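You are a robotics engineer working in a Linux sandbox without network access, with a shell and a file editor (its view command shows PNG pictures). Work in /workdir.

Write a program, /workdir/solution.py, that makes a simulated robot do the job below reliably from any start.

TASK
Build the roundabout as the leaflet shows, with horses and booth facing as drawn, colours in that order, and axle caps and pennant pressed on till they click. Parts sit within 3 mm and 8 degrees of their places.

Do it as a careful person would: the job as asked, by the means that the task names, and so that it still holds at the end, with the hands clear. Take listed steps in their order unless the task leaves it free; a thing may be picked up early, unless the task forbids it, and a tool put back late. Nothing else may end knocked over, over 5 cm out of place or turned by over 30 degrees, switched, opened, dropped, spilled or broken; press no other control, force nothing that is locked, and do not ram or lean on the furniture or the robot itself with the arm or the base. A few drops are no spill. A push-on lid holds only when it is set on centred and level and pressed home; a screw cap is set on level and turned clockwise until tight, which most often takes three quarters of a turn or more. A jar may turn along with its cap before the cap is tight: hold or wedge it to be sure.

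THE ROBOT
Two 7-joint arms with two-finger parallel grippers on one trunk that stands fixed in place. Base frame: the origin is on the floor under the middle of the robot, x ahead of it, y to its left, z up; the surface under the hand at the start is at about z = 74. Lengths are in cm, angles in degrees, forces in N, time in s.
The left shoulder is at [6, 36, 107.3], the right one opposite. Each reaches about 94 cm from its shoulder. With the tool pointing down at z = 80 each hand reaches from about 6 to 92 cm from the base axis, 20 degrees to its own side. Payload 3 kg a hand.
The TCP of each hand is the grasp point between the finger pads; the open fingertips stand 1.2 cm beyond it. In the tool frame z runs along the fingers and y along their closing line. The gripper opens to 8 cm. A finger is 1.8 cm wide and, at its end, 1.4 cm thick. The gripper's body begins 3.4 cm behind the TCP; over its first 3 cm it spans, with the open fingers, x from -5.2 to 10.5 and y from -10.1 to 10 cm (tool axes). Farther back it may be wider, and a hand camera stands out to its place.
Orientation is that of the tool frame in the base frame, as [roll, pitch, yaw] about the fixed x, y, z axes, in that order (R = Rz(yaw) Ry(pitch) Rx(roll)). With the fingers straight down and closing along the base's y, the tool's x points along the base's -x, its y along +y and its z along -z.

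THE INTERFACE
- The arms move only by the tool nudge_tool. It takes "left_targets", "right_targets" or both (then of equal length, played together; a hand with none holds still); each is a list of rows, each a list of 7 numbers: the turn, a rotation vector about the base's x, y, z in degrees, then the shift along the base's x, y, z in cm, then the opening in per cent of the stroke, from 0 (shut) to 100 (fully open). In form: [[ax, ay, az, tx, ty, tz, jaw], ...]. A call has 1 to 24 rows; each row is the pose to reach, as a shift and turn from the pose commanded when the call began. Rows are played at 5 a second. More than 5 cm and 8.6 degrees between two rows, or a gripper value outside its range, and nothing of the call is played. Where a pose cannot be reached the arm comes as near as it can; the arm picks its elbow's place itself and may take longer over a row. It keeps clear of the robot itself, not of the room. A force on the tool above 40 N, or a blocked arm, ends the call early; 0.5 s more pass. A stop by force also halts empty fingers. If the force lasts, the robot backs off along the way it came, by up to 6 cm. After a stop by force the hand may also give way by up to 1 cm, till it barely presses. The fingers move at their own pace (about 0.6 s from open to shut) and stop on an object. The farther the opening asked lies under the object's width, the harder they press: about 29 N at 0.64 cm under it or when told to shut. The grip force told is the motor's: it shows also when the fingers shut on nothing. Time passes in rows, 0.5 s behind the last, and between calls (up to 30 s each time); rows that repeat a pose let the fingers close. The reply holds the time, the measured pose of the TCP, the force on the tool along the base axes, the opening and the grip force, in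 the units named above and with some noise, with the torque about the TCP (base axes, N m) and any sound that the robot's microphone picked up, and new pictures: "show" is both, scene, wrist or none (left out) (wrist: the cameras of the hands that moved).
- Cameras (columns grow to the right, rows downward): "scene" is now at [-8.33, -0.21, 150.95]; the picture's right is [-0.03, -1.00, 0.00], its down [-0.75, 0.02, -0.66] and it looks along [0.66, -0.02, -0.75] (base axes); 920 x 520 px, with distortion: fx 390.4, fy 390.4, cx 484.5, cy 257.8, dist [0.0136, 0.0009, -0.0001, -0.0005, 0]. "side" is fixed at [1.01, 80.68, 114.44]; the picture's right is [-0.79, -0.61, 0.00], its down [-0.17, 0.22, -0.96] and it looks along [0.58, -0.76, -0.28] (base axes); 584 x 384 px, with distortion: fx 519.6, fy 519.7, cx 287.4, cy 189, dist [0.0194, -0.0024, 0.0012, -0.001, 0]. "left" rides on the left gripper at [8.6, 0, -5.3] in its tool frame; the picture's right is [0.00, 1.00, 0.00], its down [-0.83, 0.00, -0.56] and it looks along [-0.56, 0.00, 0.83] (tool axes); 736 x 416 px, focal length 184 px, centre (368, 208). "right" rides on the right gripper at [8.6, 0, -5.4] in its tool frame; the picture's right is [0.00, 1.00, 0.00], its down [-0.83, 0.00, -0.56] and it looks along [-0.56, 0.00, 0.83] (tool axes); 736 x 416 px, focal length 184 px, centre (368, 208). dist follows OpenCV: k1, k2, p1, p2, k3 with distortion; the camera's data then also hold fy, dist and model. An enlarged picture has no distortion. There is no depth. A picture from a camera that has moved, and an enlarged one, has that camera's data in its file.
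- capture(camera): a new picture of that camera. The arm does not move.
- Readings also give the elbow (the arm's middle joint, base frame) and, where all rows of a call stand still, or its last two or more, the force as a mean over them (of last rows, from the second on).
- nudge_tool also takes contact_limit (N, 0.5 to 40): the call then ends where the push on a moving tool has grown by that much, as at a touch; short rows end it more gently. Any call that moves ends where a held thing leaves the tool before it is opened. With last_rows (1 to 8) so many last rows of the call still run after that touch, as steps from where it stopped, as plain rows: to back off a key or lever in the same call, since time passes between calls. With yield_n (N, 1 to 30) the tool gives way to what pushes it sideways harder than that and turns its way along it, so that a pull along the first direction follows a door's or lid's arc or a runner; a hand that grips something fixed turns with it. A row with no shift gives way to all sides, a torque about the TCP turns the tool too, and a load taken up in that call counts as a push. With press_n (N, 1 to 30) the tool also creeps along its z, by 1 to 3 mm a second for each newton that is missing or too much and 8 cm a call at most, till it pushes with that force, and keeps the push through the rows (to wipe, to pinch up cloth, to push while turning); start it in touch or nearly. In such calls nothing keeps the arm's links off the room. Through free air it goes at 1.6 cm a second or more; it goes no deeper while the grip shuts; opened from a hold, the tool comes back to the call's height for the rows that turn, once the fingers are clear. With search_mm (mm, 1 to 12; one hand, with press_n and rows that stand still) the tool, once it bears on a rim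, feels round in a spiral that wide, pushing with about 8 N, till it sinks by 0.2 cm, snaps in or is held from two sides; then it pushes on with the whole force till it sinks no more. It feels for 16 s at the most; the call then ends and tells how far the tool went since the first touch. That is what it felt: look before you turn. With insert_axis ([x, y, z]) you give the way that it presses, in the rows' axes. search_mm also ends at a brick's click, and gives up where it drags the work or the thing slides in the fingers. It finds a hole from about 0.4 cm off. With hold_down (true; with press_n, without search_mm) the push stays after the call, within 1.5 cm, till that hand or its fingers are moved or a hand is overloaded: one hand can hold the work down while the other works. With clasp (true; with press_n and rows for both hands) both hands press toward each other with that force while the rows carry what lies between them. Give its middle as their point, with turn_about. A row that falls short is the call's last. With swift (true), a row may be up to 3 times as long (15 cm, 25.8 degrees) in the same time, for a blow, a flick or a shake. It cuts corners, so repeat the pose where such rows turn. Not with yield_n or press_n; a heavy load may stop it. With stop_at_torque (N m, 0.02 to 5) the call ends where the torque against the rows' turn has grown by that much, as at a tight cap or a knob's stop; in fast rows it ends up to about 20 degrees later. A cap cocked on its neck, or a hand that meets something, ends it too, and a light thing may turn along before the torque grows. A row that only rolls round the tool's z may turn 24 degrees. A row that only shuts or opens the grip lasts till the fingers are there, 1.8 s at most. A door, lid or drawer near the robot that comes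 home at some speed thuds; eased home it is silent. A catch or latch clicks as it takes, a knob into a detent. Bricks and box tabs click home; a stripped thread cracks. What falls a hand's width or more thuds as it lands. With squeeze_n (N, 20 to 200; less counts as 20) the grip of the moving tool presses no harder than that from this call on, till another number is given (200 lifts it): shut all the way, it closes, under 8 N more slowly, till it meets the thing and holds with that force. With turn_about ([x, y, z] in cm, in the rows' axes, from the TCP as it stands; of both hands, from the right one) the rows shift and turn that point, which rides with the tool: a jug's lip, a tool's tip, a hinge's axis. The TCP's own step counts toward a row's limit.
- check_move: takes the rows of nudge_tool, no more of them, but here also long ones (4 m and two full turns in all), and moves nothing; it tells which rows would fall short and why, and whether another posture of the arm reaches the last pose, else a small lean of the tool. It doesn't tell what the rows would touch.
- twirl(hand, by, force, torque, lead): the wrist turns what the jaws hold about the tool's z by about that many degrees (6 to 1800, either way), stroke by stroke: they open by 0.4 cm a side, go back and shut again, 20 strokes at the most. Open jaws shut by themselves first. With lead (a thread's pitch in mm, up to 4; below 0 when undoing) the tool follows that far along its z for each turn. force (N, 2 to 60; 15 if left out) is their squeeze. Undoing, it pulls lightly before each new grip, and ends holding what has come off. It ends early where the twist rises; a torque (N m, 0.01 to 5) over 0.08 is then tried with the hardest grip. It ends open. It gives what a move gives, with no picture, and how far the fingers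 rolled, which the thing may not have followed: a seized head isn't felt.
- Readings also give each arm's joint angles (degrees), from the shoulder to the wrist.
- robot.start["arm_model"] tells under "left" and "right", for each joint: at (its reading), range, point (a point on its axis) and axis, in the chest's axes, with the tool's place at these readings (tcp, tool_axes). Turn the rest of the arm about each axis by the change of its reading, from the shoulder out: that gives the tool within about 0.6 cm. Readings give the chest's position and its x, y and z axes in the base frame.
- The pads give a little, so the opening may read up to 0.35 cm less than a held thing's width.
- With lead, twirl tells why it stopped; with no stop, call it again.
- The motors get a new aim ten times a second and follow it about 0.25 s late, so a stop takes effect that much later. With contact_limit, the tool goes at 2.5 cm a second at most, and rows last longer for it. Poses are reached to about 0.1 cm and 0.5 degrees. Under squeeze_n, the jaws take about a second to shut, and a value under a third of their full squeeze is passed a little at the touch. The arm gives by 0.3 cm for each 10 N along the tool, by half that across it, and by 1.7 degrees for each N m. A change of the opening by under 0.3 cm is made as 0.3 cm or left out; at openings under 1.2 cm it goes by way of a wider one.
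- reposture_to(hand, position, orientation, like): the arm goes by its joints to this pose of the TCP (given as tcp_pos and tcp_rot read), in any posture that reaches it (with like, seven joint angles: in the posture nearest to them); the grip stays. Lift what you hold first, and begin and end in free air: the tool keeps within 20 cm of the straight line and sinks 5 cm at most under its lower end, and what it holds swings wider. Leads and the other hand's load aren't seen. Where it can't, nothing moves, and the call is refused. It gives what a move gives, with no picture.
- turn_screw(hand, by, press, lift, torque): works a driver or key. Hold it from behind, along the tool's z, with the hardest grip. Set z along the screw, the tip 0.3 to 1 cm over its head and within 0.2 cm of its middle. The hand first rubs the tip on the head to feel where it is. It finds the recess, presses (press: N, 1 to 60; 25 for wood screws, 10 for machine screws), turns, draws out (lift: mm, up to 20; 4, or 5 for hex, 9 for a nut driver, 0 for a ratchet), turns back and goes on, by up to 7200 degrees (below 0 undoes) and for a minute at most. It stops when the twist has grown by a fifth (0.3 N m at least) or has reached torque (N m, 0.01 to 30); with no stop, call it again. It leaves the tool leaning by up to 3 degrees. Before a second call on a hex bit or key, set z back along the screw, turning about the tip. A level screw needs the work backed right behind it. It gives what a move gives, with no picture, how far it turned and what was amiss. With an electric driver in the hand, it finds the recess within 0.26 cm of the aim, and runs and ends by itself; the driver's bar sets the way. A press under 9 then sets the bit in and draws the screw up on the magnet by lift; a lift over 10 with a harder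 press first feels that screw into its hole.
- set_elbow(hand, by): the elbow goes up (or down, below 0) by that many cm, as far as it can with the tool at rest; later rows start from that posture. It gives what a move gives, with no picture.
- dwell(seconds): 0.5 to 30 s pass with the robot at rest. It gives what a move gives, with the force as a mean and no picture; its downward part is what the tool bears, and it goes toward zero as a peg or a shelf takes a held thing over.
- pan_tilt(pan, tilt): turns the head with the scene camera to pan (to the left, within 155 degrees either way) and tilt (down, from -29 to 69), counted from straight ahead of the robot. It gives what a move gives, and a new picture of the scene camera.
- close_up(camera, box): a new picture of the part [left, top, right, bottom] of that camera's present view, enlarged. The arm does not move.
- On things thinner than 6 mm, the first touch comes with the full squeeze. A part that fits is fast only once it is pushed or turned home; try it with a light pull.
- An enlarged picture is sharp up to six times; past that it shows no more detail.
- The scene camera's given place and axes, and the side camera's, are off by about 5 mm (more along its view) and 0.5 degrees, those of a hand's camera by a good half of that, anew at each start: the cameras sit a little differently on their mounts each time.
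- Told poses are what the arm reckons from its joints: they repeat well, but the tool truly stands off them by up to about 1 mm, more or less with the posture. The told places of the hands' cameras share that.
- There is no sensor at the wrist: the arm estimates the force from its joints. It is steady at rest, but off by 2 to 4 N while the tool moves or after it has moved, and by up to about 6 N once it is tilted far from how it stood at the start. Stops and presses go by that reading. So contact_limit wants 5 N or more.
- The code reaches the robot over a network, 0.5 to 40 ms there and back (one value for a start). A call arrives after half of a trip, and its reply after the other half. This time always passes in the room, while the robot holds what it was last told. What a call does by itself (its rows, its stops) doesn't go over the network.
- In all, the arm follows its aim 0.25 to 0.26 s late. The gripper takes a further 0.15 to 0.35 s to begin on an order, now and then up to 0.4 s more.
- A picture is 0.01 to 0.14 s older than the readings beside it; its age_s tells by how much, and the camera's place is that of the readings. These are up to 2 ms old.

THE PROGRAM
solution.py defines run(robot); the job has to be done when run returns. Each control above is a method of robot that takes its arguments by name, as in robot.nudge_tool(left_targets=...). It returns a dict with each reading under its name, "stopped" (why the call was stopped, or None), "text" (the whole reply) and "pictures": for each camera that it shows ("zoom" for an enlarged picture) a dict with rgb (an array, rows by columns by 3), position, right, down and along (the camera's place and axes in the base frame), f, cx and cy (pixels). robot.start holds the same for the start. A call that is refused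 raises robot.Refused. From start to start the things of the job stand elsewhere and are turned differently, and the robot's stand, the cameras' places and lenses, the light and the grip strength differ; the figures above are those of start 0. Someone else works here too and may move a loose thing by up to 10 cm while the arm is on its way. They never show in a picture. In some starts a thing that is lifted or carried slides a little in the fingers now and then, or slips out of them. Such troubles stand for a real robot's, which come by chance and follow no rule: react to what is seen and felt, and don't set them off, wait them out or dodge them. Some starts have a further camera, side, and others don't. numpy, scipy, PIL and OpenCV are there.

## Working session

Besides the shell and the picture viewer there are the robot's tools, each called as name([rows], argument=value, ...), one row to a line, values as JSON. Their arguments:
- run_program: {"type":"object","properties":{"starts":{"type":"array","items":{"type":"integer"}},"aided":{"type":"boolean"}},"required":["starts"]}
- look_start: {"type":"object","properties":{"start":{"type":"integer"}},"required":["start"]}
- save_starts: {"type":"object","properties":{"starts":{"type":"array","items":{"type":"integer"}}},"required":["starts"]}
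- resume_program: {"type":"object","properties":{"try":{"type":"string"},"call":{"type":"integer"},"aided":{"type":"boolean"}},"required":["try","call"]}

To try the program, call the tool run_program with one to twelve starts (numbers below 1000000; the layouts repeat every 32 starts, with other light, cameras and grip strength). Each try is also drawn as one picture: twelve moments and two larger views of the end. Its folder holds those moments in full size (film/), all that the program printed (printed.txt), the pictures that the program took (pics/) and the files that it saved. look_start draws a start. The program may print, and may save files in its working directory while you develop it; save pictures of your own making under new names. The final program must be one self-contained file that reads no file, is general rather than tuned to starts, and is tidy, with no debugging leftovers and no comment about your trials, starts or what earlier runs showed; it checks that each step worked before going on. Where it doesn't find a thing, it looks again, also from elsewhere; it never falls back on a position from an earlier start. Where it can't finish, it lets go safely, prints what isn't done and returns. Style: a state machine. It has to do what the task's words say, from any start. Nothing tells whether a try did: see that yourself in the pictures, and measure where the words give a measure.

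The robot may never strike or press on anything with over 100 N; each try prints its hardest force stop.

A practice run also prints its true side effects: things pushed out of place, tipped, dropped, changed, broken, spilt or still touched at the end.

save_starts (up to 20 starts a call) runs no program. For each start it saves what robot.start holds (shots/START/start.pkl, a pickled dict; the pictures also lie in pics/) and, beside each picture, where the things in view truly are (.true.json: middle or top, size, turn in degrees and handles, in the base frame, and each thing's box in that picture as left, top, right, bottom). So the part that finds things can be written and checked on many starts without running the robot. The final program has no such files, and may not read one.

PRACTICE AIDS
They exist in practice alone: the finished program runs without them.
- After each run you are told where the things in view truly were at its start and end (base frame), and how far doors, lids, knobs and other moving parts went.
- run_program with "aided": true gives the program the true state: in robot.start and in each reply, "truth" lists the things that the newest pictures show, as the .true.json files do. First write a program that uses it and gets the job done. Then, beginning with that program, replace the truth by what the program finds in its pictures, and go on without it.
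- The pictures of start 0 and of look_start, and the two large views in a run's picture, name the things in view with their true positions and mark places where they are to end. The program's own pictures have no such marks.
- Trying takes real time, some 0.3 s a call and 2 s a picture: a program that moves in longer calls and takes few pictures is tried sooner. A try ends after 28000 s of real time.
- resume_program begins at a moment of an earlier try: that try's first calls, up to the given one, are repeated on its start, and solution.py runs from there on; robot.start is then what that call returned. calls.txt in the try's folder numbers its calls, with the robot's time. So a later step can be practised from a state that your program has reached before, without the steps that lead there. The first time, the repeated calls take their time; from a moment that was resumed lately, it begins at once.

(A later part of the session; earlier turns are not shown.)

```bash
cd /workdir/dev; cat src/c_fit.py src/d_scene.py
```

```text
# ---------------------------------------------------------------------------------------------
# Pictures, and fitting meshes to their edges
# ---------------------------------------------------------------------------------------------

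def told_camera(picture):
    axes = np.column_stack([picture["right"], picture["down"], picture["along"]])
    return pose(Rotation.from_matrix(axes).as_matrix(), picture["position"])


# Each colour is a stretch, and a width round it, in the plane of log(red / green) and
# log(blue / green) that has the table's hue at zero.
HUES = {RED: ((0.5, -0.07), (1.6, -0.16), 0.14), TEAL: ((-0.26, -0.01), (-1.0, -0.03), 0.11),
        GOLD: ((0.18, -0.52), (0.3, -1.4), 0.15), PURPLE: ((0.17, 0.15), (0.36, 0.42), 0.09),
        CREAM: ((0.09, -0.16), (0.11, -0.24), 0.09), GREY: ((0.0, 0.0), (0.04, -0.03), 0.08)}
DIRECTIONS = 8
EDGE_SLOPE = 0.04
EDGE_TRUST = 0.1


class View:
    """A picture with the pose of its camera and the table's hue as that camera sees it."""

    def __init__(self, picture, camera, table_hue=None, tool=None):
        self.rgb, self.camera, self.table_hue, self.tool = picture["rgb"], camera, table_hue, tool
        self.focal, self.centre = picture["f"], np.array([picture["cx"], picture["cy"]]) - 0.5
        self.size = np.array(self.rgb.shape[1::-1])
        self.screens, self.smaller = [], {}

    def shades(self):
        return np.log(cv2.GaussianBlur(self.rgb.astype(np.float32), (0, 0), 0.8) + 16)

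    def hues(self):
        return self.shades[..., ::2] - self.shades[..., 1:2]

    def commonest_hue(self):
        hues = self.hues[::3, ::3].reshape(-1, 2)
        hue = np.median(hues, axis=0)
        for width in (0.1, 0.05, 0.03, 0.03):
            hue = np.average(hues, axis=0, weights=1 / (1 + (length(hues - hue) / width) ** 4))
        return hue

    def colours(self):
        """For each colour, how much each pixel looks like it."""
        chroma = self.hues - np.float32(self.table_hue)
        likeness = []
        for colour in range(len(HUES)):
            start, end, width = (np.float32(entry) for entry in HUES[colour])
            share = np.clip((chroma - start) @ (end - start) / length(end - start) ** 2, 0, 1)
            miss = length(chroma - start - share[..., None] * (end - start))
            likeness.append(1 / (1 + (miss / width) ** 4))
        return np.array(likeness)

    def features(self):
        """The colours, and after them how clear an edge there is across each direction."""
        gx, gy = (cv2.Sobel(self.shades, -1, *order, scale=1 / 8) for order in ((1, 0), (0, 1)))
        slopes = [length(gx * np.float32(np.cos(a)) + gy * np.float32(np.sin(a)))
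                  for a in np.arange(DIRECTIONS) * np.pi / DIRECTIONS]
        edges = [cv2.GaussianBlur(np.maximum(slope - other, 0) / (slope + EDGE_SLOPE), (0, 0), 0.7)
                 for slope, other in zip(slopes, np.roll(slopes, DIRECTIONS // 2, axis=0))]
        return np.concatenate([self.colours, edges])

    def scale(self, point):
        """Pixels to the centimetre at a point."""
        return self.focal / max(carry(inverse(self.camera), point)[2], 1.0)

    def reduced(self, factor):
        """The same view with fewer pixels."""
        divisor = int(1 / factor + 0.35)
        if divisor < 2:
            return self
        if divisor not in self.smaller:
            rgb = cv2.resize(self.rgb, None, fx=1 / divisor, fy=1 / divisor, interpolation=cv2.INTER_AREA)
            cx, cy = (self.centre + 0.5) / divisor
            self.smaller[divisor] = View(dict(rgb=rgb, f=self.focal / divisor, cx=cx, cy=cy), None, self.table_hue)
        small = self.smaller[divisor]
        small.camera, small.screens = self.camera, self.screens
        return small

    def pixels(self, local):
        return self.centre + self.focal * local[..., :2] / np.maximum(local[..., 2:], 1e-3)

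    def project(self, points):
        return self.pixels(carry(inverse(self.camera), points))

    def rays(self, pixels):
        flat = (np.asarray(pixels, float) - self.centre) / self.focal
        return np.concatenate([flat, np.ones_like(flat[..., :1])], axis=-1)

    def on_level(self, pixels, height):
        """Where the rays through these pixels meet a level plane."""
        rays = self.rays(pixels) @ self.camera[:3, :3].T
        return self.camera[:3, 3] + rays * (height - self.camera[2, 3]) / rays[..., 2:]

    def shows(self, pixels, margin=0.0):
        return ((pixels >= margin) & (pixels <= self.size - 1 - margin)).all(-1)

    def behind(self, items):
        """The same view, in which these meshes at their poses hide what lies behind them."""
        other = copy.copy(self)
        other.screens = [(mesh, inverse(self.camera) @ where) for mesh, where in items]
        return other

    def triangles(self, mesh, local):
        """The triangles of a mesh in the camera's frame, and after them those that may hide it."""
        middle, triangles = carry(local, mesh.middle), [carry(local, mesh.triangles)]
        for screen, where in self.screens:
            other = carry(where, screen.middle)
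            widths = np.arcsin(np.minimum((mesh.radius / length(middle), screen.radius / length(other)), 1))
            if np.arccos(np.clip(unit(middle) @ unit(other), -1, 1)) < widths.sum():
                triangles.append(carry(where, screen.triangles))
        return np.concatenate(triangles)


def sample(image, pixels):
    pixels = pixels.astype(np.float32)
    return cv2.remap(image, pixels[..., 0], pixels[..., 1], cv2.INTER_LINEAR,
                     borderMode=cv2.BORDER_REPLICATE)


@dataclass
class Contour:
    """Points on the visible edges of a mesh, and where the picture has an edge next to each."""
    edge: np.ndarray
    fraction: np.ndarray
    points: np.ndarray
    pixels: np.ndarray
    across: np.ndarray
    weight: np.ndarray
    offset: np.ndarray = None
    strength: np.ndarray = None


def contour(mesh, local, view, spacing=6.0):
    """The visible edges of a mesh whose pose is given in the camera's frame."""
    eye = inverse(local)[:3, 3]
    first, second = (((eye - mesh.starts) * normals).sum(1) > 0 for normals in mesh.normals)
    edges = np.flatnonzero((first != second) | (mesh.sharp & first))
    spans = view.pixels(carry(local, mesh.ends[edges])) - view.pixels(carry(local, mesh.starts[edges]))
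    shares = np.minimum(length(spans) / spacing, 80)
    counts = np.where(shares > 0.15, np.ceil(shares), 0).astype(int)
    index = np.repeat(np.arange(len(edges)), counts)
    fraction = (np.arange(len(index)) - (np.cumsum(counts) - counts)[index] + 0.5) / counts[index]
    edge = edges[index]
    points = mesh.starts[edge] + (mesh.ends[edge] - mesh.starts[edge]) * fraction[:, None]
    rays = carry(local, points)
    pixels = view.pixels(rays)
    seen = np.flatnonzero(view.shows(pixels, 3) & (rays[:, 2] > 1))
    depth, _ = cast(view.triangles(mesh, local), rays[seen])
    seen = seen[(1 - depth) * length(rays[seen]) < 0.04]
    across = unit(spans[index] @ np.array([[0.0, 1.0], [-1.0, 0.0]]))
    weight = shares[index] / counts[index]
    return Contour(edge[seen], fraction[seen], points[seen], pixels[seen], across[seen], weight[seen])


def find_edges(line, view, reach):
    """Looks across the contour, so many pixels either way, for the nearest clear edge."""
    if not len(line.points):
        line.offset = line.strength = np.zeros(0)
        return line
    steps = np.arange(-np.ceil(reach) - 3, np.ceil(reach) + 4)
    along = line.across @ np.array([[0.0, 1.0], [-1.0, 0.0]])
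    track = line.pixels[:, None] + line.across[:, None] * steps[:, None]
    profile = sum(sample(view.shades, track + side * along[:, None]) for side in (-1.5, 0, 1.5)) / 3
    slope = length(profile[:, 2:] - profile[:, :-2]) / 2
    before, here, after = slope[:, :-2], slope[:, 1:-1], slope[:, 2:]
    steps = steps[2:-2]
    clear = here / (here + EDGE_SLOPE)
    merit = clear * (here >= before) * (here >= after) * np.exp(-0.5 * (steps / reach) ** 2)
    rows, best = np.arange(len(merit)), merit.argmax(1)
    before, here, after = before[rows, best], here[rows, best], after[rows, best]
    line.offset = steps[best] + np.clip((after - before) / (2 * (2 * here - before - after) + 1e-9), -1, 1)
    line.strength = np.clip((here / EDGE_SLOPE - 0.25) * 2, 0, 1) * (merit[rows, best] > 0)
    return line


def align(tracks, spread, reaches, start=None, spacing=6.0):
    """Finds the parameters that lay meshes on the edges of their pictures.

    A track is (mesh, view, place), where place(parameters) is the mesh's pose in the view's
    camera frame. The parameters are expected within their spread of zero."""
    spread = np.asarray(spread, float)
    values = np.zeros(len(spread)) if start is None else np.array(start, float)
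    free = np.flatnonzero(spread > 0)
    for reach in reaches:
        lines = [find_edges(contour(mesh, place(values), view, spacing), view, reach)
                 for mesh, view, place in tracks]

        def misses(trial):
            return np.concatenate([
                ((view.pixels(carry(place(trial), line.points)) - line.pixels) * line.across).sum(1)
                - line.offset for (_, view, place), line in zip(tracks, lines)])

        miss = misses(values)
        probes = np.diag(spread * 1e-3)[free]
        slopes = np.column_stack([(misses(values + probe) - miss) * 1e3 for probe in probes])
        trust = np.concatenate([line.weight * line.strength for line in lines]) * EDGE_TRUST
        step = np.zeros(len(free))
        for scale in np.geomspace(reach, max(reach / 4, 0.7), 6):
            weight = trust / (1 + ((miss + slopes @ step) / scale) ** 2) ** 2
            step = np.linalg.solve((slopes.T * weight) @ slopes + np.eye(len(free)),
                                   -(slopes.T * weight) @ miss - values[free] / spread[free])
        values[free] += step * spread[free]
    return values


def support(mesh, where, view, spacing=5.0):
    """The share of a mesh's visible edges that the picture bears out."""
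    line = find_edges(contour(mesh, inverse(view.camera) @ where, view, spacing), view, 2.0)
    close = np.exp(-0.5 * (line.offset / 1.3) ** 2)
    return (line.weight * line.strength * close).sum() / (line.weight.sum() + 3)


def refine(mesh, guess, views, spread, error, spacing=6.0):
    """Fits a pose that is off by some error (cm), within a spread of three shifts and turns."""
    scale = max(view.scale(guess[:3, 3]) for view in views)
    reaches = np.geomspace(np.clip(error * scale, 3, 40), 2, 5)
    tracks = [(mesh, view, lambda step, back=inverse(view.camera): back @ nudged(guess, step))
              for view in views]
    return nudged(guess, align(tracks, spread, reaches, spacing=spacing))


def surface(mesh, local, view, count=250):
    """Pixels spread over the visible surface of a mesh, and the colours that they should have."""
    corners = view.pixels(carry(local, mesh.vertices))
    low, high = np.clip(corners.min(0), 0, view.size - 1), np.clip(corners.max(0), 0, view.size - 1)
    step = max(np.sqrt(np.prod(high - low) / count), 1.0)
    pixels = np.stack(np.meshgrid(*(np.arange(a + step / 2, b, step) for a, b in zip(low, high))), -1)
    pixels = pixels.reshape(-1, 2)
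    _, which = cast(view.triangles(mesh, local), view.rays(pixels))
    own = (which >= 0) & (which < len(mesh.triangles))
    return pixels[own], mesh.colours[which[own]]


def colour_match(mesh, where, view):
    """The share of a mesh's visible surface that has the right colour in the picture."""
    pixels, colours = surface(mesh, inverse(view.camera) @ where, view)
    columns, rows = np.round(pixels).astype(int).T
    return view.colours[colours, rows, columns].sum() / (len(colours) + 2)


def search(mesh, guess, view, reach):
    """Slides a mesh level over the picture by up to a reach (cm): the best score and its pose."""
    local = inverse(view.camera) @ guess
    line = contour(mesh, local, view, 3.0)
    pixels, colours = surface(mesh, local, view)
    directions = np.round(np.radians(heading(line.across.T)) / np.pi * DIRECTIONS).astype(int)
    channels = np.concatenate([colours, len(HUES) + directions % DIRECTIONS])
    weights = np.concatenate([np.full(len(colours), 0.4 / (len(colours) + 2)),
                              line.weight / (line.weight.sum() + 3)])
    spots = np.round(np.concatenate([pixels, line.pixels])).astype(int)
    middle = carry(guess, mesh.middle)
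    span = int(np.ceil(reach * view.scale(middle)))
    scores = np.zeros((2 * span + 1, 2 * span + 1), np.float32)
    for channel, weight, (x, y) in zip(channels, weights.astype(np.float32), spots):
        left, top = max(x - span, 0), max(y - span, 0)
        window = view.features[channel, top:y + span + 1, left:x + span + 1]
        left, top = left - x + span, top - y + span
        scores[top:top + window.shape[0], left:left + window.shape[1]] += weight * window
    best = np.array(np.unravel_index(scores.argmax(), scores.shape))[::-1] - span
    return scores.max(), shift(*(view.on_level(view.project(middle) + best, middle[2]) - middle)) @ guess


def scene_view(robot):
    """The table as the head sees it, put together from enlarged pictures."""
    wide = robot.pan_tilt(pan=0, tilt=45)["pictures"]["scene"]
    camera, zoom = told_camera(wide), 3.6
    whole = View(wide, camera)
    corners = whole.project([(x, y, TABLE_HEIGHT) for x in (24, 104) for y in (-62, 54)])
    low, high = np.maximum(corners.min(0), 0), np.minimum(corners.max(0), whole.size)
    centre = (whole.centre - low) * zoom
    size = ((high - low) * zoom).astype(int)
    rgb, tile = np.zeros((size[1], size[0], 3), np.uint8), whole.size / zoom
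    counts = np.ceil((high - low + 8) / (tile - 8)).astype(int)
    for corner in itertools.product(*map(np.linspace, low - 4, high + 4 - tile, counts)):
        corner = np.clip(corner, 0, whole.size - tile)
        box = [int(round(edge)) for edge in (*corner, *(corner + tile))]
        piece = View(robot.close_up(camera="scene", box=box)["pictures"]["zoom"], camera)
        ratio = whole.focal * zoom / piece.focal
        warp = np.column_stack([ratio * np.eye(2), centre - ratio * piece.centre])
        cv2.warpAffine(piece.rgb, warp, tuple(size), rgb, cv2.INTER_CUBIC, cv2.BORDER_TRANSPARENT)
    view = View(dict(rgb=rgb, f=whole.focal * zoom, cx=centre[0] + 0.5, cy=centre[1] + 0.5), camera)
    view.table_hue = view.commonest_hue()
    return view
```

```bash
cd /workdir/dev; cat src/e_find.py src/f_arm.py
```

```text
# ---------------------------------------------------------------------------------------------
# Finding parts
# ---------------------------------------------------------------------------------------------

SEARCH_SCALE = 13.0     # pixels to the centimetre at which a search is made
SURE, LIKELY, CLEAR_LEAD = 0.75, 0.55, 0.04
UPRIGHT_SPREAD = (0.3, 0.3, 0.03, 0.0, 0.0, 8.0)
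LYING_SPREAD = (0.3, 0.3, 0.05, 4.0, 4.0, 8.0)


@dataclass(eq=False)
class Thing:
    kind: Kind
    pose: np.ndarray
    score: float = 1.0
    faced: bool = False     # whether a close view has told its front from its back

    @property
    def middle(self):
        return carry(self.pose, self.kind.mesh.middle)

    @property
    def item(self):
        return self.kind.mesh, self.pose


def likeness(mesh, where, view):
    """How well the picture bears out a mesh at a pose, from 0 to 1."""
    small = view.reduced(24.0 / view.scale(carry(where, mesh.middle)))
    return 0.65 * support(mesh, where, small, 3.0) + 0.35 * colour_match(mesh, where, small)


def settle(kind, guesses, view, reach):
    """The part that fits the picture best within a reach (cm) of one of the guessed poses."""
    small = view.reduced(SEARCH_SCALE / view.scale(carry(guesses[0], kind.mesh.middle)))
    found = sorted((search(kind.mesh, guess, small, reach) for guess in guesses), key=lambda hit: -hit[0])
    things = []
    for score, where in found[:3]:
        if score > 0.85 * found[0][0]:
            spread = np.array(UPRIGHT_SPREAD if tilt(where) < 5 else LYING_SPREAD)
            where = refine(kind.mesh, where, [small], spread, 0.25, 3.0)
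            if small is not view:
                where = refine(kind.mesh, where, [view], spread * (1, 1, 0.3, 1, 1, 1), 0.06)
            things.append(Thing(kind, where, likeness(kind.mesh, where, view)))
    return max(things, key=lambda thing: thing.score, default=Thing(kind, guesses[0], 0.0))


def relocate(thing, view, reach):
    """The thing as a closer view shows it, within a reach (cm) of where it was believed to be."""
    kind, about = thing.kind, shift(*thing.middle)

    def best(*angles):
        return settle(kind, [about @ turn(Z, angle) @ inverse(about) @ thing.pose for angle in angles], view, reach)

    if kind.period != 360 and tilt(thing.pose) < 20:
        return replace(best(0), faced=True)
    kept, flipped = best(0, -20, 20), best(180, 160, 200)
    lead = kept.score - flipped.score
    return replace(flipped if lead < -CLEAR_LEAD else kept, faced=thing.faced or abs(lead) > CLEAR_LEAD)


def refit(thing, view):
    """A held thing as a view shows it. The fingers centre it, but it can slide between them."""
    mesh, back = thing.kind.mesh, inverse(view.tool)
    local = copy.copy(view)
    local.camera = back @ view.camera
    fits = [view.tool @ refine(mesh, shift(y=aside) @ back @ thing.pose, [local], (0.12, 0.05, 0.08, 1, 2, 2), error)
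            for aside, error in ((0, 0.12), (-0.06, 0.05), (0.06, 0.05))]
    return max((replace(thing, pose=where, score=likeness(mesh, where, view)) for where in fits),
               key=lambda fit: fit.score)


def track(items, screens, view, spread):
    """The small motion of the first of some items, which move as one, that fits them to a view."""
    origin, back = items[0][1], inverse(view.camera)
    tracks = [(item[0], view.behind([other for other in items + screens if other is not item]),
               lambda step, local=inverse(origin) @ item[1]: back @ nudged(origin, step) @ local) for item in items]
    reaches = np.geomspace(np.clip(0.35 * view.scale(origin[:3, 3]), 4, 40), 2, 6)
    return align(tracks, spread, reaches, spacing=8.0)


def spins(kind, rest):
    """The turns about the vertical at which a part at rest looks different."""
    period = kind.period if tilt(rest) % 179 < 5 else 360
    return np.arange(0, period or 1, 20 if kind.mesh.radius < 3 else period / 8)


def blobs(view, colour, ignored=False):
    """The middles and sizes (pixels) of the patches of a colour; of grey, the dark spots."""
    if colour == GREY:
        light = view.shades[..., 1]
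        mask = (cv2.morphologyEx(light, cv2.MORPH_BLACKHAT, np.ones((15, 15))) > 0.25)
        mask &= view.colours[GREY] > 0.4
    else:
        mask = view.colours[colour] > 0.5
        mask = cv2.morphologyEx(mask.astype(np.uint8), cv2.MORPH_CLOSE, np.ones((3, 3)))
    _, _, stats, middles = cv2.connectedComponentsWithStats(np.uint8(mask > ignored))
    return [(middle, area) for middle, area in zip(middles[1:], stats[1:, cv2.CC_STAT_AREA]) if area >= 8]


def silhouette(view, items):
    """The pixels that meshes at their poses cover."""
    mask = np.zeros(view.rgb.shape[:2], np.uint8)
    for mesh, where in items:
        local = carry(inverse(view.camera) @ where, mesh.triangles)
        for corners in view.pixels(local[(local[..., 2] > 0.5).all(1)]):
            cv2.fillConvexPoly(mask, np.round(corners).astype(np.int32), 1)
    return mask


def guesses_at(kind, rests, view, pixel, area, level):
    """The poses that would give a patch of the part's colour of about that size there."""
    guesses = []
    for rest in rests:
        rest = shift(*-carry(rest, kind.mesh.middle) * (1, 1, 0)) @ rest
        spot = view.on_level(pixel, level + carry(rest, kind.mesh.middle)[2])
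        across = np.sqrt(area) / view.scale(spot)
        if kind.patch_size[0] <= across <= kind.patch_size[1]:
            guesses += [shift(*spot[:2], level) @ turn(Z, spin) @ rest for spin in spins(kind, rest)]
    return guesses


def detect(view, wanted, level, known):
    """The parts of the wanted kinds (a list, with repeats) on a level top, besides the known items.

    The patches of each colour are tried for upright parts, then what is left of them is tried
    again, and last for lying parts."""
    sure, tried, done = [], [], set()
    free = cv2.erode(np.uint8(bare_table(view)), disc(1)) | silhouette(view, known)
    for lying in (False, False, True):
        ignored = cv2.dilate(silhouette(view, known + [thing.item for thing in sure]), disc(1))
        for kind in dict.fromkeys(wanted):
            if wanted.count(kind) == sum(thing.kind is kind for thing in sure):
                continue
            for pixel, area in blobs(view, kind.colour, ignored):
                guesses = guesses_at(kind, kind.rests[1:] if lying else kind.rests[:1], view, pixel, area, level)
                if guesses and (kind, lying, *pixel) not in done and stands_free(kind, guesses[0], view, free):
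                    done.add((kind, lying, *pixel))
                    tried.append(settle(kind, guesses, view, 0.7 + 0.25 * kind.mesh.radius))
        sure = [thing for thing in best_of(tried, wanted) if thing.score > SURE]
    return best_of(tried, wanted)


def stands_free(kind, where, view, free):
    """Whether there is some free ground around a part, unlike one on a leaflet or another kit."""
    ring = [(x, y, where[2, 3]) for x, y in circle(kind.mesh.radius + 1.0, where[:2, 3], 36)]
    return sample(free, view.project([ring])).mean() > 0.3


def best_of(things, wanted):
    """The likeliest things that don't stand in each other's place, no more than are wanted."""
    chosen = []
    for thing in sorted(things, key=lambda thing: -thing.score):
        room = wanted.count(thing.kind) > sum(other.kind is thing.kind for other in chosen)
        if thing.score > LIKELY and room and not any(overlap(thing, other) for other in chosen):
            chosen.append(thing)
    return chosen


def overlap(one, other):
    radii = sorted(thing.kind.mesh.radius for thing in (one, other))
    return length((one.middle - other.middle)[:2]) < 0.7 * radii[1]


def find_base(view):
    """The base's pose from the largest purple patch in a picture, and how well it fits."""
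    patches = blobs(view, PURPLE)
    if not patches:
        return None, 0.0
    level = TABLE_HEIGHT + PLATE_HEIGHT
    middle = view.on_level(max(patches, key=lambda patch: patch[1])[0], level)
    guesses = [shift(*middle) @ turn(Z, yaw) @ shift(*-BASE.middle[:2]) for yaw in range(0, 360, 5)]
    small = view.reduced(0.6 * SEARCH_SCALE / view.scale(middle))
    where = max((search(BASE, guess, small, 1.5) for guess in guesses), key=lambda hit: hit[0])[1]
    return fit_base([where, where @ shift(*BASE.middle[:2]) @ turn(Z, 180) @ shift(*-BASE.middle[:2])], view, 1.0)


def fit_base(guesses, view, reach):
    """The base's pose in the frame that the view's camera is believed in, and how well it fits."""
    small = view.reduced(SEARCH_SCALE / view.scale(guesses[0][:3, 3]))
    fits = []
    for guess in guesses:
        where = max((search(BASE, shift(z=rise) @ guess, small, reach) for rise in (-0.6, 0, 0.6)),
                    key=lambda hit: hit[0])[1]
        where = refine(BASE, where, [small], (0.3, 0.3, 0.4, 0.7, 0.7, 2.0), 0.3)
        where = refine(BASE, where, [view], (0.3, 0.3, 0.3, 0.5, 0.5, 1.0), 0.1)
        fits.append((where, support(BASE, where, view)))
    return max(fits, key=lambda fit: fit[1])


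def calibrate(views, base):
    """From a hand camera's pictures of the base: the step that corrects the camera's mount, and
    the base's pose as that arm reckons it. The arm may also be off a little in each picture."""
    fits = [fit_base([base], view, 2.5) for view in views]
    views, seen = ([entry for entry, (_, score) in zip(entries, fits) if score > 0.6]
                   for entries in (views, [where for where, _ in fits]))
    if len(views) < 3:
        return None
    spread = np.concatenate([[0.4] * 3, [0.5] * 3, (1, 1, 0.1, 0.05, 0.05, 2), [0.02] * 3 * len(views)])

    def placer(index):
        return lambda values: inverse(shift(*values[12 + 3 * index:][:3]) @ views[index].camera
                                      @ nudged(np.eye(4), values[:6])) @ nudged(base, values[6:12])

    def misses(values):
        return np.concatenate([values / spread] + [
            difference(placer(index)(values), inverse(view.camera) @ where) / np.repeat((0.005, 0.05), 3)
            for index, (view, where) in enumerate(zip(views, seen))])

    values = least_squares(misses, np.zeros(len(spread))).x
    values = align([(BASE, view, placer(index)) for index, view in enumerate(views)], spread, (3, 2, 2), values)
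    return values[:6], nudged(base, values[6:12])


# ---------------------------------------------------------------------------------------------
# Arms
# ---------------------------------------------------------------------------------------------

STROKE = 8.0
FINGERS_DOWN = turn(Y, 180)


def hand_pose(position, yaw=0.0, lean=0.0):
    """Fingers down, the camera looking toward the yaw; a lean over zero lowers the camera."""
    return shift(*position) @ turn(Z, yaw) @ turn(Y, -lean) @ FINGERS_DOWN


def hand_yaw(tool):
    return heading(tool[:3, 1]) - 90.0


class Kinematics:
    """The arm's joints as robot.start tells them; works on many postures at once."""

    def __init__(self, start, side):
        model = start["arm_model"][side]
        chest = pose(np.array(start["chest axes"]).T, start["chest position"])
        self.points = carry(chest, model["point"])
        self.axes = unit(np.array(model["axis"]) @ chest[:3, :3].T)
        self.tool = chest @ pose(np.array(model["tool_axes"]).T, model["tcp"])
        self.told, self.limits = np.array(model["at"]), np.array(model["range"])
        self.shoulder = self.points[0]
        self.sense = np.sign(self.axes[0, 2])

    def forward(self, joints):
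        """The tool's pose, and a point and the axis of each joint."""
        frame = np.tile(np.eye(4), (len(joints), 1, 1))
        points, axes = [], []
        for point, axis, angle in zip(self.points, self.axes, np.radians(joints - self.told).T):
            points.append(frame[:, :3, :3] @ point + frame[:, :3, 3])
            axes.append(frame[:, :3, :3] @ axis)
            step = np.tile(np.eye(4), (len(joints), 1, 1))
            step[:, :3, :3] = Rotation.from_rotvec(angle[:, None] * axis).as_matrix()
            step[:, :3, 3] = point - step[:, :3, :3] @ point
            frame = frame @ step
        return frame @ self.tool, np.stack(points, 1), np.stack(axes, 1)

    def bearing(self, position):
        return heading((np.asarray(position) - self.shoulder).T)

    def wrist_turn(self, tool):
        """The hand's yaw, counted on the branch that the last joint's range allows."""
        middle = self.bearing(tool[:3, 3]) - self.sense * self.limits[6].mean()
        return middle + wrapped(hand_yaw(tool) - middle)

    def seed(self, tool):
        """The plain posture, elbow up, from which a pose is sought."""
        bearing = self.bearing(tool[:3, 3] - WRIST_LENGTH * tool[:3, 2])
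        swing = self.sense * bearing / 2
        return [swing, 15, swing, 115, 0, 45, self.sense * (bearing - self.wrist_turn(tool))]

    def links(self, joints):
        """Points round the underside of the elbow, the forearm and the wrist."""
        elbows, wrists = self.forward(joints)[1][:, (3, 5), None].transpose(1, 0, 2, 3)
        ring = np.array([(x, y, -5.0) for x, y in circle(7.0, sides=8)])
        return np.concatenate([elbows + 1.3 * ring, (elbows + wrists) / 2 + ring, wrists + ring], axis=1)

    def solve(self, tools, seeds=None, rounds=14):
        """Joint angles for the poses, and by how much each pose is missed."""
        tools = np.array(tools)
        joints = np.array([self.seed(tool) for tool in tools] if seeds is None else seeds, float)
        for _ in range(rounds):
            reached, points, axes = self.forward(joints)
            spin = Rotation.from_matrix(tools[:, :3, :3] @ reached[:, :3, :3].transpose(0, 2, 1))
            miss = np.concatenate([tools[:, :3, 3] - reached[:, :3, 3], 20 * spin.as_rotvec()], 1)
            slopes = np.concatenate([np.cross(axes, reached[:, None, :3, 3] - points), 20 * axes], 2)
            gram = slopes.transpose(0, 2, 1) @ slopes + 2.0 * np.eye(6)
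            step = np.degrees(slopes @ np.linalg.solve(gram, miss[..., None]))[..., 0]
            joints += step / np.maximum(1, np.abs(step).max(1, keepdims=True) / 20)
        return joints, length(miss)


WRIST_LENGTH, STRAIGHT_ELBOW = 20.7, 27.0


class Arm:
    """One arm with its gripper and its hand camera."""

    def __init__(self, robot, side):
        self.robot, self.side = robot, side
        self.kinematics = Kinematics(robot.start, side)
        self.jaw, self.sounds = STROKE, []
        self.offset = np.eye(4)     # from the base frame as this arm reckons it to the common one
        self.park = hand_pose((40, 37 * np.sign(self.kinematics.shoulder[1]), 122))
        self.read(robot.start)
        self.aim = self.tool        # the pose that the motors were last given
        self.mount = inverse(self.tool) @ told_camera(robot.start["pictures"][side])
        self.table_hue = None

    def read(self, reply):
        side = self.side
        spin = Rotation.from_euler("xyz", reply[f"{side}_tcp_rot"], degrees=True)
        self.tool = self.offset @ pose(spin.as_matrix(), reply[f"{side}_tcp_pos"])
        self.joints = np.array(reply[f"{side}_joint angles"])
        self.opening = reply[f"{side}_opening"]
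        self.force = np.array(reply[f"{side}_force"])
        self.stopped = reply["stopped"]
        self.sounds += [reply["heard"]] if reply.get("heard") else []

    def rows(self, tools):
        return {f"{self.side}_targets": [[*map(float, np.roll(difference(self.aim, tool), 3)), 100 * self.jaw / STROKE]
                                         for tool in tools]}

    def reaches(self, tool):
        """Whether the robot finds that the arm can go straight to a pose."""
        return "every row is in reach" in self.robot.check_move(**self.rows([tool]))["text"]

    def swing(self, tool, joints):
        """Goes by the joints to a pose in a given posture; tells whether it got there."""
        angles = Rotation.from_matrix(tool[:3, :3]).as_euler("xyz", degrees=True)
        try:
            self.read(self.robot.reposture_to(hand=self.side, position=(inverse(self.offset) @ tool)[:3, 3].tolist(),
                                              orientation=angles.tolist(), like=joints.tolist()))
        except self.robot.Refused:
            return False
        arrived = not self.stopped and distance(tool, self.tool) < 0.3
        self.aim = tool if arrived else self.tool
        return arrived

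    def grip(self, jaw):
        self.move(self.aim, jaw=jaw, rest=4)

    @property
    def fingers(self):
        return [(FINGER, self.tool @ where) for where in finger_poses(self.opening)]

    def move(self, tool, jaw=None, stride=4.5, rest=1, **options):
        """Goes straight to a pose and rests there for some rows; tells whether it got there."""
        self.jaw = self.jaw if jaw is None else float(np.clip(jaw, 0, STROKE))
        step = difference(self.aim, tool)
        count = int(np.ceil(max(length(step[:3]) / stride, length(step[3:]) / 8.0, 1e-3)))
        way = [nudged(self.aim, step * index / count) for index in range(1, count + 1)] + [tool] * rest
        while way:
            batch, way = way[:24], way[24:]
            self.read(self.robot.nudge_tool(**self.rows(batch), **options))
            if self.stopped or "press_n" in options or distance(batch[-1], self.tool) > 0.4:
                self.aim = self.tool
                return False
            self.aim = batch[-1] if way else nudged(tool, 0.25 * difference(tool, self.tool))
        return True

    def look(self, points=None, margin=0.0):
        """A picture of the hand camera, enlarged so that it just shows the points."""
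        if points is None:
            picture = self.robot.capture(camera=self.side)["pictures"][self.side]
        else:
            whole = View(self.robot.start["pictures"][self.side], self.tool @ self.mount)
            box = zoom_box(whole, points, margin)
            picture = self.robot.close_up(camera=self.side, box=box)["pictures"]["zoom"]
        return View(picture, self.tool @ self.mount, self.table_hue, self.tool)


def zoom_box(view, points, margin):
    """The part of a view, of the view's own shape, that holds the points and a margin (cm)."""
    local = carry(inverse(view.camera), np.reshape(points, (-1, 3)))
    pixels, border = view.pixels(local), margin * view.focal / np.maximum(local[:, 2:], 1)
    low, high = (np.clip(edge, 0, view.size) for edge in ((pixels - border).min(0), (pixels + border).max(0)))
    half = view.size / 2 * np.clip(((high - low) / view.size).max(), 1 / 6, 1)
    middle = np.clip((low + high) / 2, half, view.size - half)
    return [int(round(edge)) for edge in (*(middle - half), *(middle + half))]
```

```bash
cd /workdir/dev; cat src/g_relief.py src/h_plan.py
```

```text
# ---------------------------------------------------------------------------------------------
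# What stands in the hands' way: maps of heights over the table's plan
# ---------------------------------------------------------------------------------------------

CELL, MAP_CORNER, MAP_SHAPE = 0.1, np.array([10.0, -80.0]), np.array([1100, 1500])
WALL_HEIGHT, LEAFLET_HEIGHT = 300.0, 28.0


def cells(points):
    index = ((points[..., :2] - MAP_CORNER) / CELL).astype(int)
    return np.clip(index[..., 0], 0, MAP_SHAPE[0] - 1), np.clip(index[..., 1], 0, MAP_SHAPE[1] - 1)


def disc(radius):
    return cv2.getStructuringElement(cv2.MORPH_ELLIPSE, (2 * round(radius) + 1,) * 2)


def relief(items, margin, headroom):
    """The heights of meshes at their poses, widened and raised by margins."""
    heights = np.zeros(MAP_SHAPE, np.float32)
    for mesh, where in items:
        points = carry(where, mesh.points(0.12))
        np.maximum.at(heights, cells(points), points[:, 2].astype(np.float32))
    return cv2.dilate(heights, disc(margin / CELL)) + np.float32(headroom)


def overhang(heights, poses, points):
    """By how much each pose has to rise so that the points, fixed in it, clear the heights."""
    points, rises = points.astype(np.float32), [np.zeros(0)]
    poses = np.array(poses, np.float32).reshape(-1, 4, 4)
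    for first in range(0, len(poses), 200):
        some = poses[first:first + 200]
        placed = points @ some[:, :3, :3].transpose(0, 2, 1) + some[:, None, :3, 3]
        rises.append((heights[cells(placed)] - placed[..., 2]).max(1))
    return np.concatenate(rises)


def bare_table(view):
    """The pixels that show nothing but the table."""
    light = view.shades[..., 1]
    plain = cv2.blur(length(view.hues - np.float32(view.table_hue)), (3, 3)) < 0.11
    small = [cv2.resize(image, None, fx=0.1, fy=0.1, interpolation=cv2.INTER_AREA)
             for image in (light * plain, plain.astype(np.float32))]
    total, count = (cv2.GaussianBlur(image, (0, 0), 4.0) for image in small)
    usual = cv2.resize(total / (count + 1e-6), tuple(view.size))
    plain &= (light > usual - 0.4) & (light < usual + 0.25)
    plain = cv2.morphologyEx(plain.astype(np.uint8), cv2.MORPH_OPEN, disc(2))
    _, labels, stats, _ = cv2.connectedComponentsWithStats(plain, connectivity=4)
    return labels == 1 + stats[1:, cv2.CC_STAT_AREA].argmax()


def clutter(view, known):
    """The heights of what the head sees on the table besides the known pixels, and of the wall.

    Each such thing is taken to rise from its near edge as a leaflet does, and to keep under the
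    line of sight to its far edge."""
    step = 4 * CELL
    xs, ys = (corner + step * (np.arange(count // 4) + 0.5) for corner, count in zip(MAP_CORNER, MAP_SHAPE))
    pixels = view.project(np.stack(np.broadcast_arrays(xs[:, None], ys, TABLE_HEIGHT), -1))
    seen = view.shows(pixels, 4)
    bare = (sample((bare_table(view) | known).astype(np.float32), pixels) > 0.5) & seen
    bare = cv2.morphologyEx(bare.astype(np.uint8), cv2.MORPH_CLOSE, np.ones((2, 2))) > 0
    near = np.maximum.accumulate(np.where(bare, xs[:, None], -np.inf))
    far = np.minimum.accumulate(np.where(bare, xs[:, None], np.inf)[::-1])[::-1]
    heights = np.minimum(1.5 + 1.8 * (xs[:, None] - near), 1.5 + 1.2 * (far - xs[:, None]))
    heights = np.where(bare, 0, np.where(np.isinf(near), -TABLE_HEIGHT, np.minimum(heights, LEAFLET_HEIGHT)))
    heights = cv2.morphologyEx(heights.astype(np.float32), cv2.MORPH_CLOSE, np.ones((1, 11)))
    table = np.flatnonzero(bare.sum(0) * step > 8)
    heights[:, :table[0] + 2], heights[:, table[-1]:] = WALL_HEIGHT, heights[:, table[-1], None]
    return TABLE_HEIGHT + cv2.resize(heights, tuple(MAP_SHAPE[::-1]), interpolation=cv2.INTER_NEAREST)


# ---------------------------------------------------------------------------------------------
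# The hand's shape, in the tool frame
# ---------------------------------------------------------------------------------------------

PAD_HALF_WIDTH, FINGERTIP = 0.875, 1.2
SIDE = turn(Z, 90) @ FRONT
FINGER = Mesh(prism([(0, -0.55), (1.17, -2.3), (1.17, -3.65), (2.57, -3.65), (2.57, -2.3), (1.45, -0.3),
                     (1.45, FINGERTIP), (0, FINGERTIP)], -PAD_HALF_WIDTH, PAD_HALF_WIDTH, GREY, SIDE))
HAND = [Mesh(prism([(-3.16, -10.5), (3.16, -10.5), (3.16, -9.5), (1.72, -3.65), (-1.72, -3.65), (-3.16, -9.5)],
                   -10.2, 10.2, GREY, FRONT)),
        Mesh(prism(rectangle(1.65, 1.5, at=(-3.65, 0)), -8.1, -4.3, GREY)),
        Mesh(prism([(3.0, -9.4), (8.4, -7.4), (8.2, -6.6), (2.8, -8.6)], -0.4, 0.4, GREY, FRONT)),
        Mesh(prism(rectangle(1.3, 1.3), -1.3, 1.3, GREY, shift(9.3, 0, -6.4) @ turn(Y, -34)))]
WRIST = Mesh(prism(circle(4.6), -26.0, -10.0, GREY))


def finger_poses(opening):
    return [turn(Z, spin) @ shift(y=opening / 2) for spin in (0, 180)]


@functools.cache
def hand_points(opening, spacing=0.4):
    fingers = [carry(where, FINGER.points(spacing / 2)) for where in finger_poses(opening)]
    return np.concatenate([*fingers, *(mesh.points(spacing) for mesh in HAND), WRIST.points(2.5 * spacing)])


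# ---------------------------------------------------------------------------------------------
# Planning: which hand takes a part, how it holds it and where it lets go
# ---------------------------------------------------------------------------------------------

GAP = 0.35                      # between a part and each opened finger
LOWEST_LEAN, HIGHEST_LEAN = -46.0, 31.0
LEANS = (LOWEST_LEAN, -38.0, -29.0, -20.0, -10.0, 0.0, 10.0, 20.0, HIGHEST_LEAN, 37.0)
INSETS = (0.28, 0.4, 0.55, 0.75)    # how far inside the pads' lower edges a part is pinched
STANDS = 16.0                   # the tilt from which a part that is let go settles upright
HOVER = 0.5                     # between a part and the tip of its pin while it is lined up
DETOUR_COST = 6.0


@dataclass
class Grips:
    """Ways to hold a part: the tool's pose in the part's frame, the part's width and a cost."""
    tools: np.ndarray
    widths: np.ndarray
    costs: np.ndarray

    @classmethod
    def of(cls, triples):
        tools, widths, costs = zip(*triples) if triples else ((), (), ())
        return cls(np.reshape(tools, (-1, 4, 4)), np.array(widths), np.array(costs))

    def __getitem__(self, which):
        return Grips(self.tools[which], self.widths[which], self.costs[which])

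    def best(self, count, extra=0.0):
        """The cheapest ones, if any, after some further costs."""
        costs = self.costs + extra
        order = np.argsort(costs)[:count]
        return Grips(self.tools, self.widths, costs)[order[np.isfinite(costs[order])]]


def grips_of(thing):
    found = []
    for point, axis, width, extra in thing.kind.pinches:
        for closing in (thing.pose[:3, :3] @ axis, -thing.pose[:3, :3] @ axis):
            roll = np.degrees(np.arcsin(np.clip(closing[2], -1, 1)))
            if abs(roll) > 30:
                continue
            frame = (inverse(thing.pose) @ shift(*carry(thing.pose, point))
                     @ turn(Z, heading(closing) - 90) @ turn(X, roll))
            found += [(frame @ hold, width, cost + extra + abs(roll) / 8) for hold, cost in holds()]
    return Grips.of(found)


@functools.cache
def holds():
    """The tool's poses about a pinched point, each with a cost."""
    return [(hand_pose((0, 0, 0), 0, lean)
             @ shift(-np.clip(0.016 * lean, inset - PAD_HALF_WIDTH, PAD_HALF_WIDTH - inset), 0, inset - FINGERTIP),
             ((lean + 12) / 40) ** 2 + 8 * (0.75 - inset) ** 2)
            for lean in LEANS for inset in INSETS]


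def lean_of(tool):
    """How far a tool is leant about its closing line."""
    level = unit(np.cross(tool[:3, 1], Z))
    return np.degrees(np.arctan2(tool[:3, 2] @ level, -tool[2, 2]))


def set_down(thing, grip, stance):
    """The tool's pose that lays a part on the floor as near to a stance as the hand can lean, and
    the angle that is left for it to settle by. What is upside down is first laid on its side."""
    wanted = stance @ grip
    lean = np.clip(lean_of(wanted), LOWEST_LEAN, HIGHEST_LEAN)
    tool = hand_pose(wanted[:3, 3], hand_yaw(wanted), lean)
    low = carry(tool @ inverse(grip), thing.kind.mesh.vertices)[:, 2].min()
    halfway = 90 * (tilt(thing.pose) - tilt(stance) > 135)
    return shift(z=0.04 - low) @ tool, abs(abs(lean_of(wanted) - lean) - halfway)


@dataclass
class Plan:
    arm: Arm
    thing: Thing
    seat: Seat
    grip: np.ndarray        # the tool's pose in the part's frame
    width: float
    frame: np.ndarray       # the pose of its seat, or None if it is only set down on the table
    stance: np.ndarray      # the part's pose when it is let go, in that frame or else the robot's
    cost: float

    @property
    def seated(self):
        return self.frame is not None

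    @property
    def pick(self):
        return self.thing.pose @ self.grip

    @property
    def place(self):
        return (self.frame if self.seated else np.eye(4)) @ self.stance @ self.grip

    @property
    def over(self):
        """The tool's pose in which the part is lined up before it is lowered."""
        if not self.seated:
            return raised(self.place, 1.5)
        rise = self.seat.entry + HOVER - self.seat.pose[2, 3] - self.stance[2, 3]
        return self.frame @ raised(self.stance, rise) @ self.grip


def strain(arm, tools, heights):
    """A cost of each pose for an arm that keeps over some heights; infinite where it can't be taken."""
    kinematics = arm.kinematics
    joints, miss = kinematics.solve(tools)
    room = np.minimum(joints - kinematics.limits[:, 0], kinematics.limits[:, 1] - joints)
    room[:, 3] = np.minimum(room[:, 3], joints[:, 3] - STRAIGHT_ELBOW)
    links = kinematics.links(joints)
    clear = (heights[cells(links)] < links[..., 2]).all(1)
    across = np.maximum(-tools[:, 1, 3] * np.sign(kinematics.shoulder[1]), 0)
    costs = 3 * (np.maximum(1 - room / 30, 0) ** 2).sum(1) + (across / 25) ** 2
    return np.where((miss < 0.3) & (room.min(1) > 5) & clear, costs, np.inf)


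class Planner:
    """Weighs the ways to move one part to a seat or, with no seat, out of the way."""

    def __init__(self, site, thing, seat):
        self.site, self.thing, self.seat = site, thing, seat
        loose = [other.item for other in site.loose if other is not thing]
        near = np.maximum(relief(loose, 0.4, 0.3), cv2.dilate(site.clutter, disc(0.6 / CELL)))
        self.tight = np.maximum.reduce([near, relief(site.assembly(), 0.2, 0.12),
                                        np.full(MAP_SHAPE, TABLE_HEIGHT + 0.12, np.float32)])
        self.roomy = cv2.dilate(self.tight, disc(0.4 / CELL))
        self.wide = cv2.dilate(self.tight, disc(1.5 / CELL)) + np.float32(1.0)

    def weigh(self, arms, tools, widths, fall=0.0, heights=None):
        """For each arm a cost of each pose of the opened hand, and how far each pose has to rise."""
        shape = tools.shape[:-2]
        tools, widths = tools.reshape(-1, 4, 4), np.broadcast_to(widths, shape).ravel()
        keys = np.column_stack([(tools[:, :3].reshape(-1, 12) + 0.00123).round(2), widths])
        _, first, back = np.unique(keys, axis=0, return_index=True, return_inverse=True)
        tools, widths = tools[first], widths[first]
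        rises, cramped = np.zeros((2, len(tools)))
        for width in set(widths):
            which, points = np.flatnonzero(widths == width), hand_points(width + 2 * GAP)
            rises[which] = np.maximum(overhang(self.tight if heights is None else heights, tools[which], points), 0)
            which = which[rises[which] <= fall]
            cramped[which] = overhang(self.roomy, tools[which], points) > rises[which] + 0.01
        clear = np.flatnonzero(rises <= fall)
        tools[:, 2, 3] += rises
        costs = {arm: np.full(len(tools), np.inf) for arm in arms}
        for arm in arms if len(clear) else ():
            costs[arm][clear] = strain(arm, tools[clear], self.wide) + (2 * rises + cramped)[clear]
        return {arm: cost[back].reshape(shape) for arm, cost in costs.items()}, rises[back].reshape(shape)

    def picks(self, arms):
        """For each arm the grips with which it can take the part where it lies."""
        grips = grips_of(self.thing)
        heights = np.maximum(self.tight, relief([self.thing.item], 0.12, 0.06))
        costs, _ = self.weigh(arms, self.thing.pose @ grips.tools, grips.widths, heights=heights)
        return {arm: grips.best(2000, costs[arm]) for arm in arms}

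    def to_seat(self, arm, grips):
        """The plans that bring the part straight to its seat."""
        seat, frame = self.seat, self.site.where(self.seat)
        stances = np.array([turn(Z, spin) for spin in range(0, 360, seat.kind.period or 15)])
        grips = grips[grips.tools[:, 2, 2] < -0.6]
        costs, rises = self.weigh([arm], frame @ stances @ grips.tools[:, None], grips.widths[:, None], seat.fall)
        return self.plans(arm, grips, frame, np.broadcast_to(stances, (*rises.shape, 4, 4)), rises, costs[arm])

    def settling(self, grips, stance):
        """The best of the grips by which the part can be set down in a stance."""
        angles = np.array([set_down(self.thing, grip, stance)[1] for grip in grips.tools])
        return grips.best(16, np.where(angles > STANDS, np.inf, angles / 8))

    def to_table(self, arm, grips, stance, onward):
        """The plans that set the part down on a free spot, given the costs onward from each."""
        grips = self.settling(grips, stance)
        if not len(grips.costs) or not len(self.spots):
            return []
        tools = self.spots @ np.array([set_down(self.thing, grip, stance)[0] for grip in grips.tools])[:, None]
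        costs, rises = self.weigh([arm], tools, grips.widths[:, None], fall=0.9)
        stances = tools @ np.linalg.inv(grips.tools)[:, None]
        return self.plans(arm, grips, None, stances, rises, costs[arm] + DETOUR_COST + onward)

    def plans(self, arm, grips, frame, stances, rises, costs):
        costs = costs + grips.costs[:, None]
        best = [np.unravel_index(index, costs.shape) for index in np.argsort(costs, axis=None)[:400]]
        return [Plan(arm, self.thing, self.seat, grips.tools[at[0]], grips.widths[at[0]], frame,
                     raised(stances[at], rises[at]), costs[at]) for at in best if np.isfinite(costs[at])]

    def spots(self):
        """Upright poses on free spots of the table that both arms reach."""
        free = (self.site.clutter > 0) & (self.tight < TABLE_HEIGHT + 0.2)
        room = cv2.distanceTransform(free.astype(np.uint8), cv2.DIST_L2, 5) * CELL - self.thing.kind.mesh.radius
        grid = np.array(list(itertools.product(np.arange(38.0, 66), np.arange(-30.0, 30))))
        room = np.minimum(room[cells(grid)], 7.0)
        chosen = {np.argmax(room - 0.15 * length(grid - ideal)) for ideal in ((48, -14), (48, 0), (48, 14))}
        return np.array([shift(*grid[index], TABLE_HEIGHT) @ turn(Z, spin)
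                         for index in sorted(chosen) if room[index] > 2.0 for spin in range(0, 360, 30)])

    def onward(self, stance, useful):
        """From each free spot, the least cost of taking the part by one of each arm's useful grips."""
        best = np.full(len(self.spots), np.inf)
        for arm, grips in useful.items():
            if len(grips.costs) and len(self.spots):
                costs, _ = self.weigh([arm], self.spots[:, None] @ stance @ grips.tools, grips.widths)
                best = np.minimum(best, (costs[arm] + grips.costs).min(1))
        return best

    def options(self, picks=None):
        """The plans for the grips of each arm, the best first: to the seat, or else onto a free
        spot and upright, or else onto a free spot as the part lies."""
        kind, upright = self.thing.kind, np.eye(4)
        picks = picks or self.picks(self.site.arms)

        def tabled(stance, useful):
            onward = self.onward(stance, useful) if self.seat else 0.0
            return [plan for arm, grips in picks.items() for plan in self.to_table(arm, grips, stance, onward)]

        plans = [plan for arm, grips in picks.items() if self.seat for plan in self.to_seat(arm, grips)]
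        if min((plan.cost for plan in plans), default=np.inf) > DETOUR_COST + 2:
            grips = grips_of(Thing(kind, upright))
            seating = {arm: self.to_seat(arm, grips)[:40] for arm in self.site.arms if self.seat}
            plans += tabled(upright, {arm: Grips.of([(plan.grip, plan.width, plan.cost) for plan in found])
                                      for arm, found in seating.items()})
        if not plans and tilt(self.thing.pose) > STANDS:
            lying = shift(*-self.thing.middle[:2], 0) @ self.thing.pose
            lying = shift(z=-carry(lying, kind.mesh.vertices)[:, 2].min()) @ lying
            plans = tabled(lying, dict.fromkeys(self.site.arms, self.settling(grips_of(self.thing), upright)))
        return sorted(plans, key=lambda plan: plan.cost)


class Site:
    """What is known to be on the table."""

    def __init__(self, arms, base, clutter):
        self.arms, self.base, self.clutter = arms, base, clutter
        self.loose, self.fitted = [], {}

    def where(self, seat):
        if seat.on_deck:
            return self.fitted[DECK_SEAT].pose @ inverse(DECK_SEAT.pose) @ seat.pose
        return self.base @ seat.pose

    def assembly(self):
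        return [(BASE, self.base)] + [thing.item for thing in self.fitted.values()]

    def items(self, but=None):
        """The meshes and poses of all that is known, but for one thing."""
        return [(BASE, self.base)] + [thing.item for thing in (*self.fitted.values(), *self.loose) if thing is not but]

    def wide(self, but=None):
        """The heights that a hand keeps over on its way."""
        heights = np.maximum(relief(self.items(but), 0, 0), np.where(self.clutter < WALL_HEIGHT, self.clutter, 0))
        return np.maximum(cv2.dilate(np.maximum(heights, TABLE_HEIGHT), disc(1.5 / CELL)) + 1, self.clutter)

    def move_base(self, base):
        for thing in self.fitted.values():
            thing.pose = base @ inverse(self.base) @ thing.pose
        self.base = base

    def move_deck(self, deck):
        motion = deck @ inverse(self.fitted[DECK_SEAT].pose)
        for seat, thing in self.fitted.items():
            if seat.on_deck or seat is DECK_SEAT:
                thing.pose = motion @ thing.pose
```

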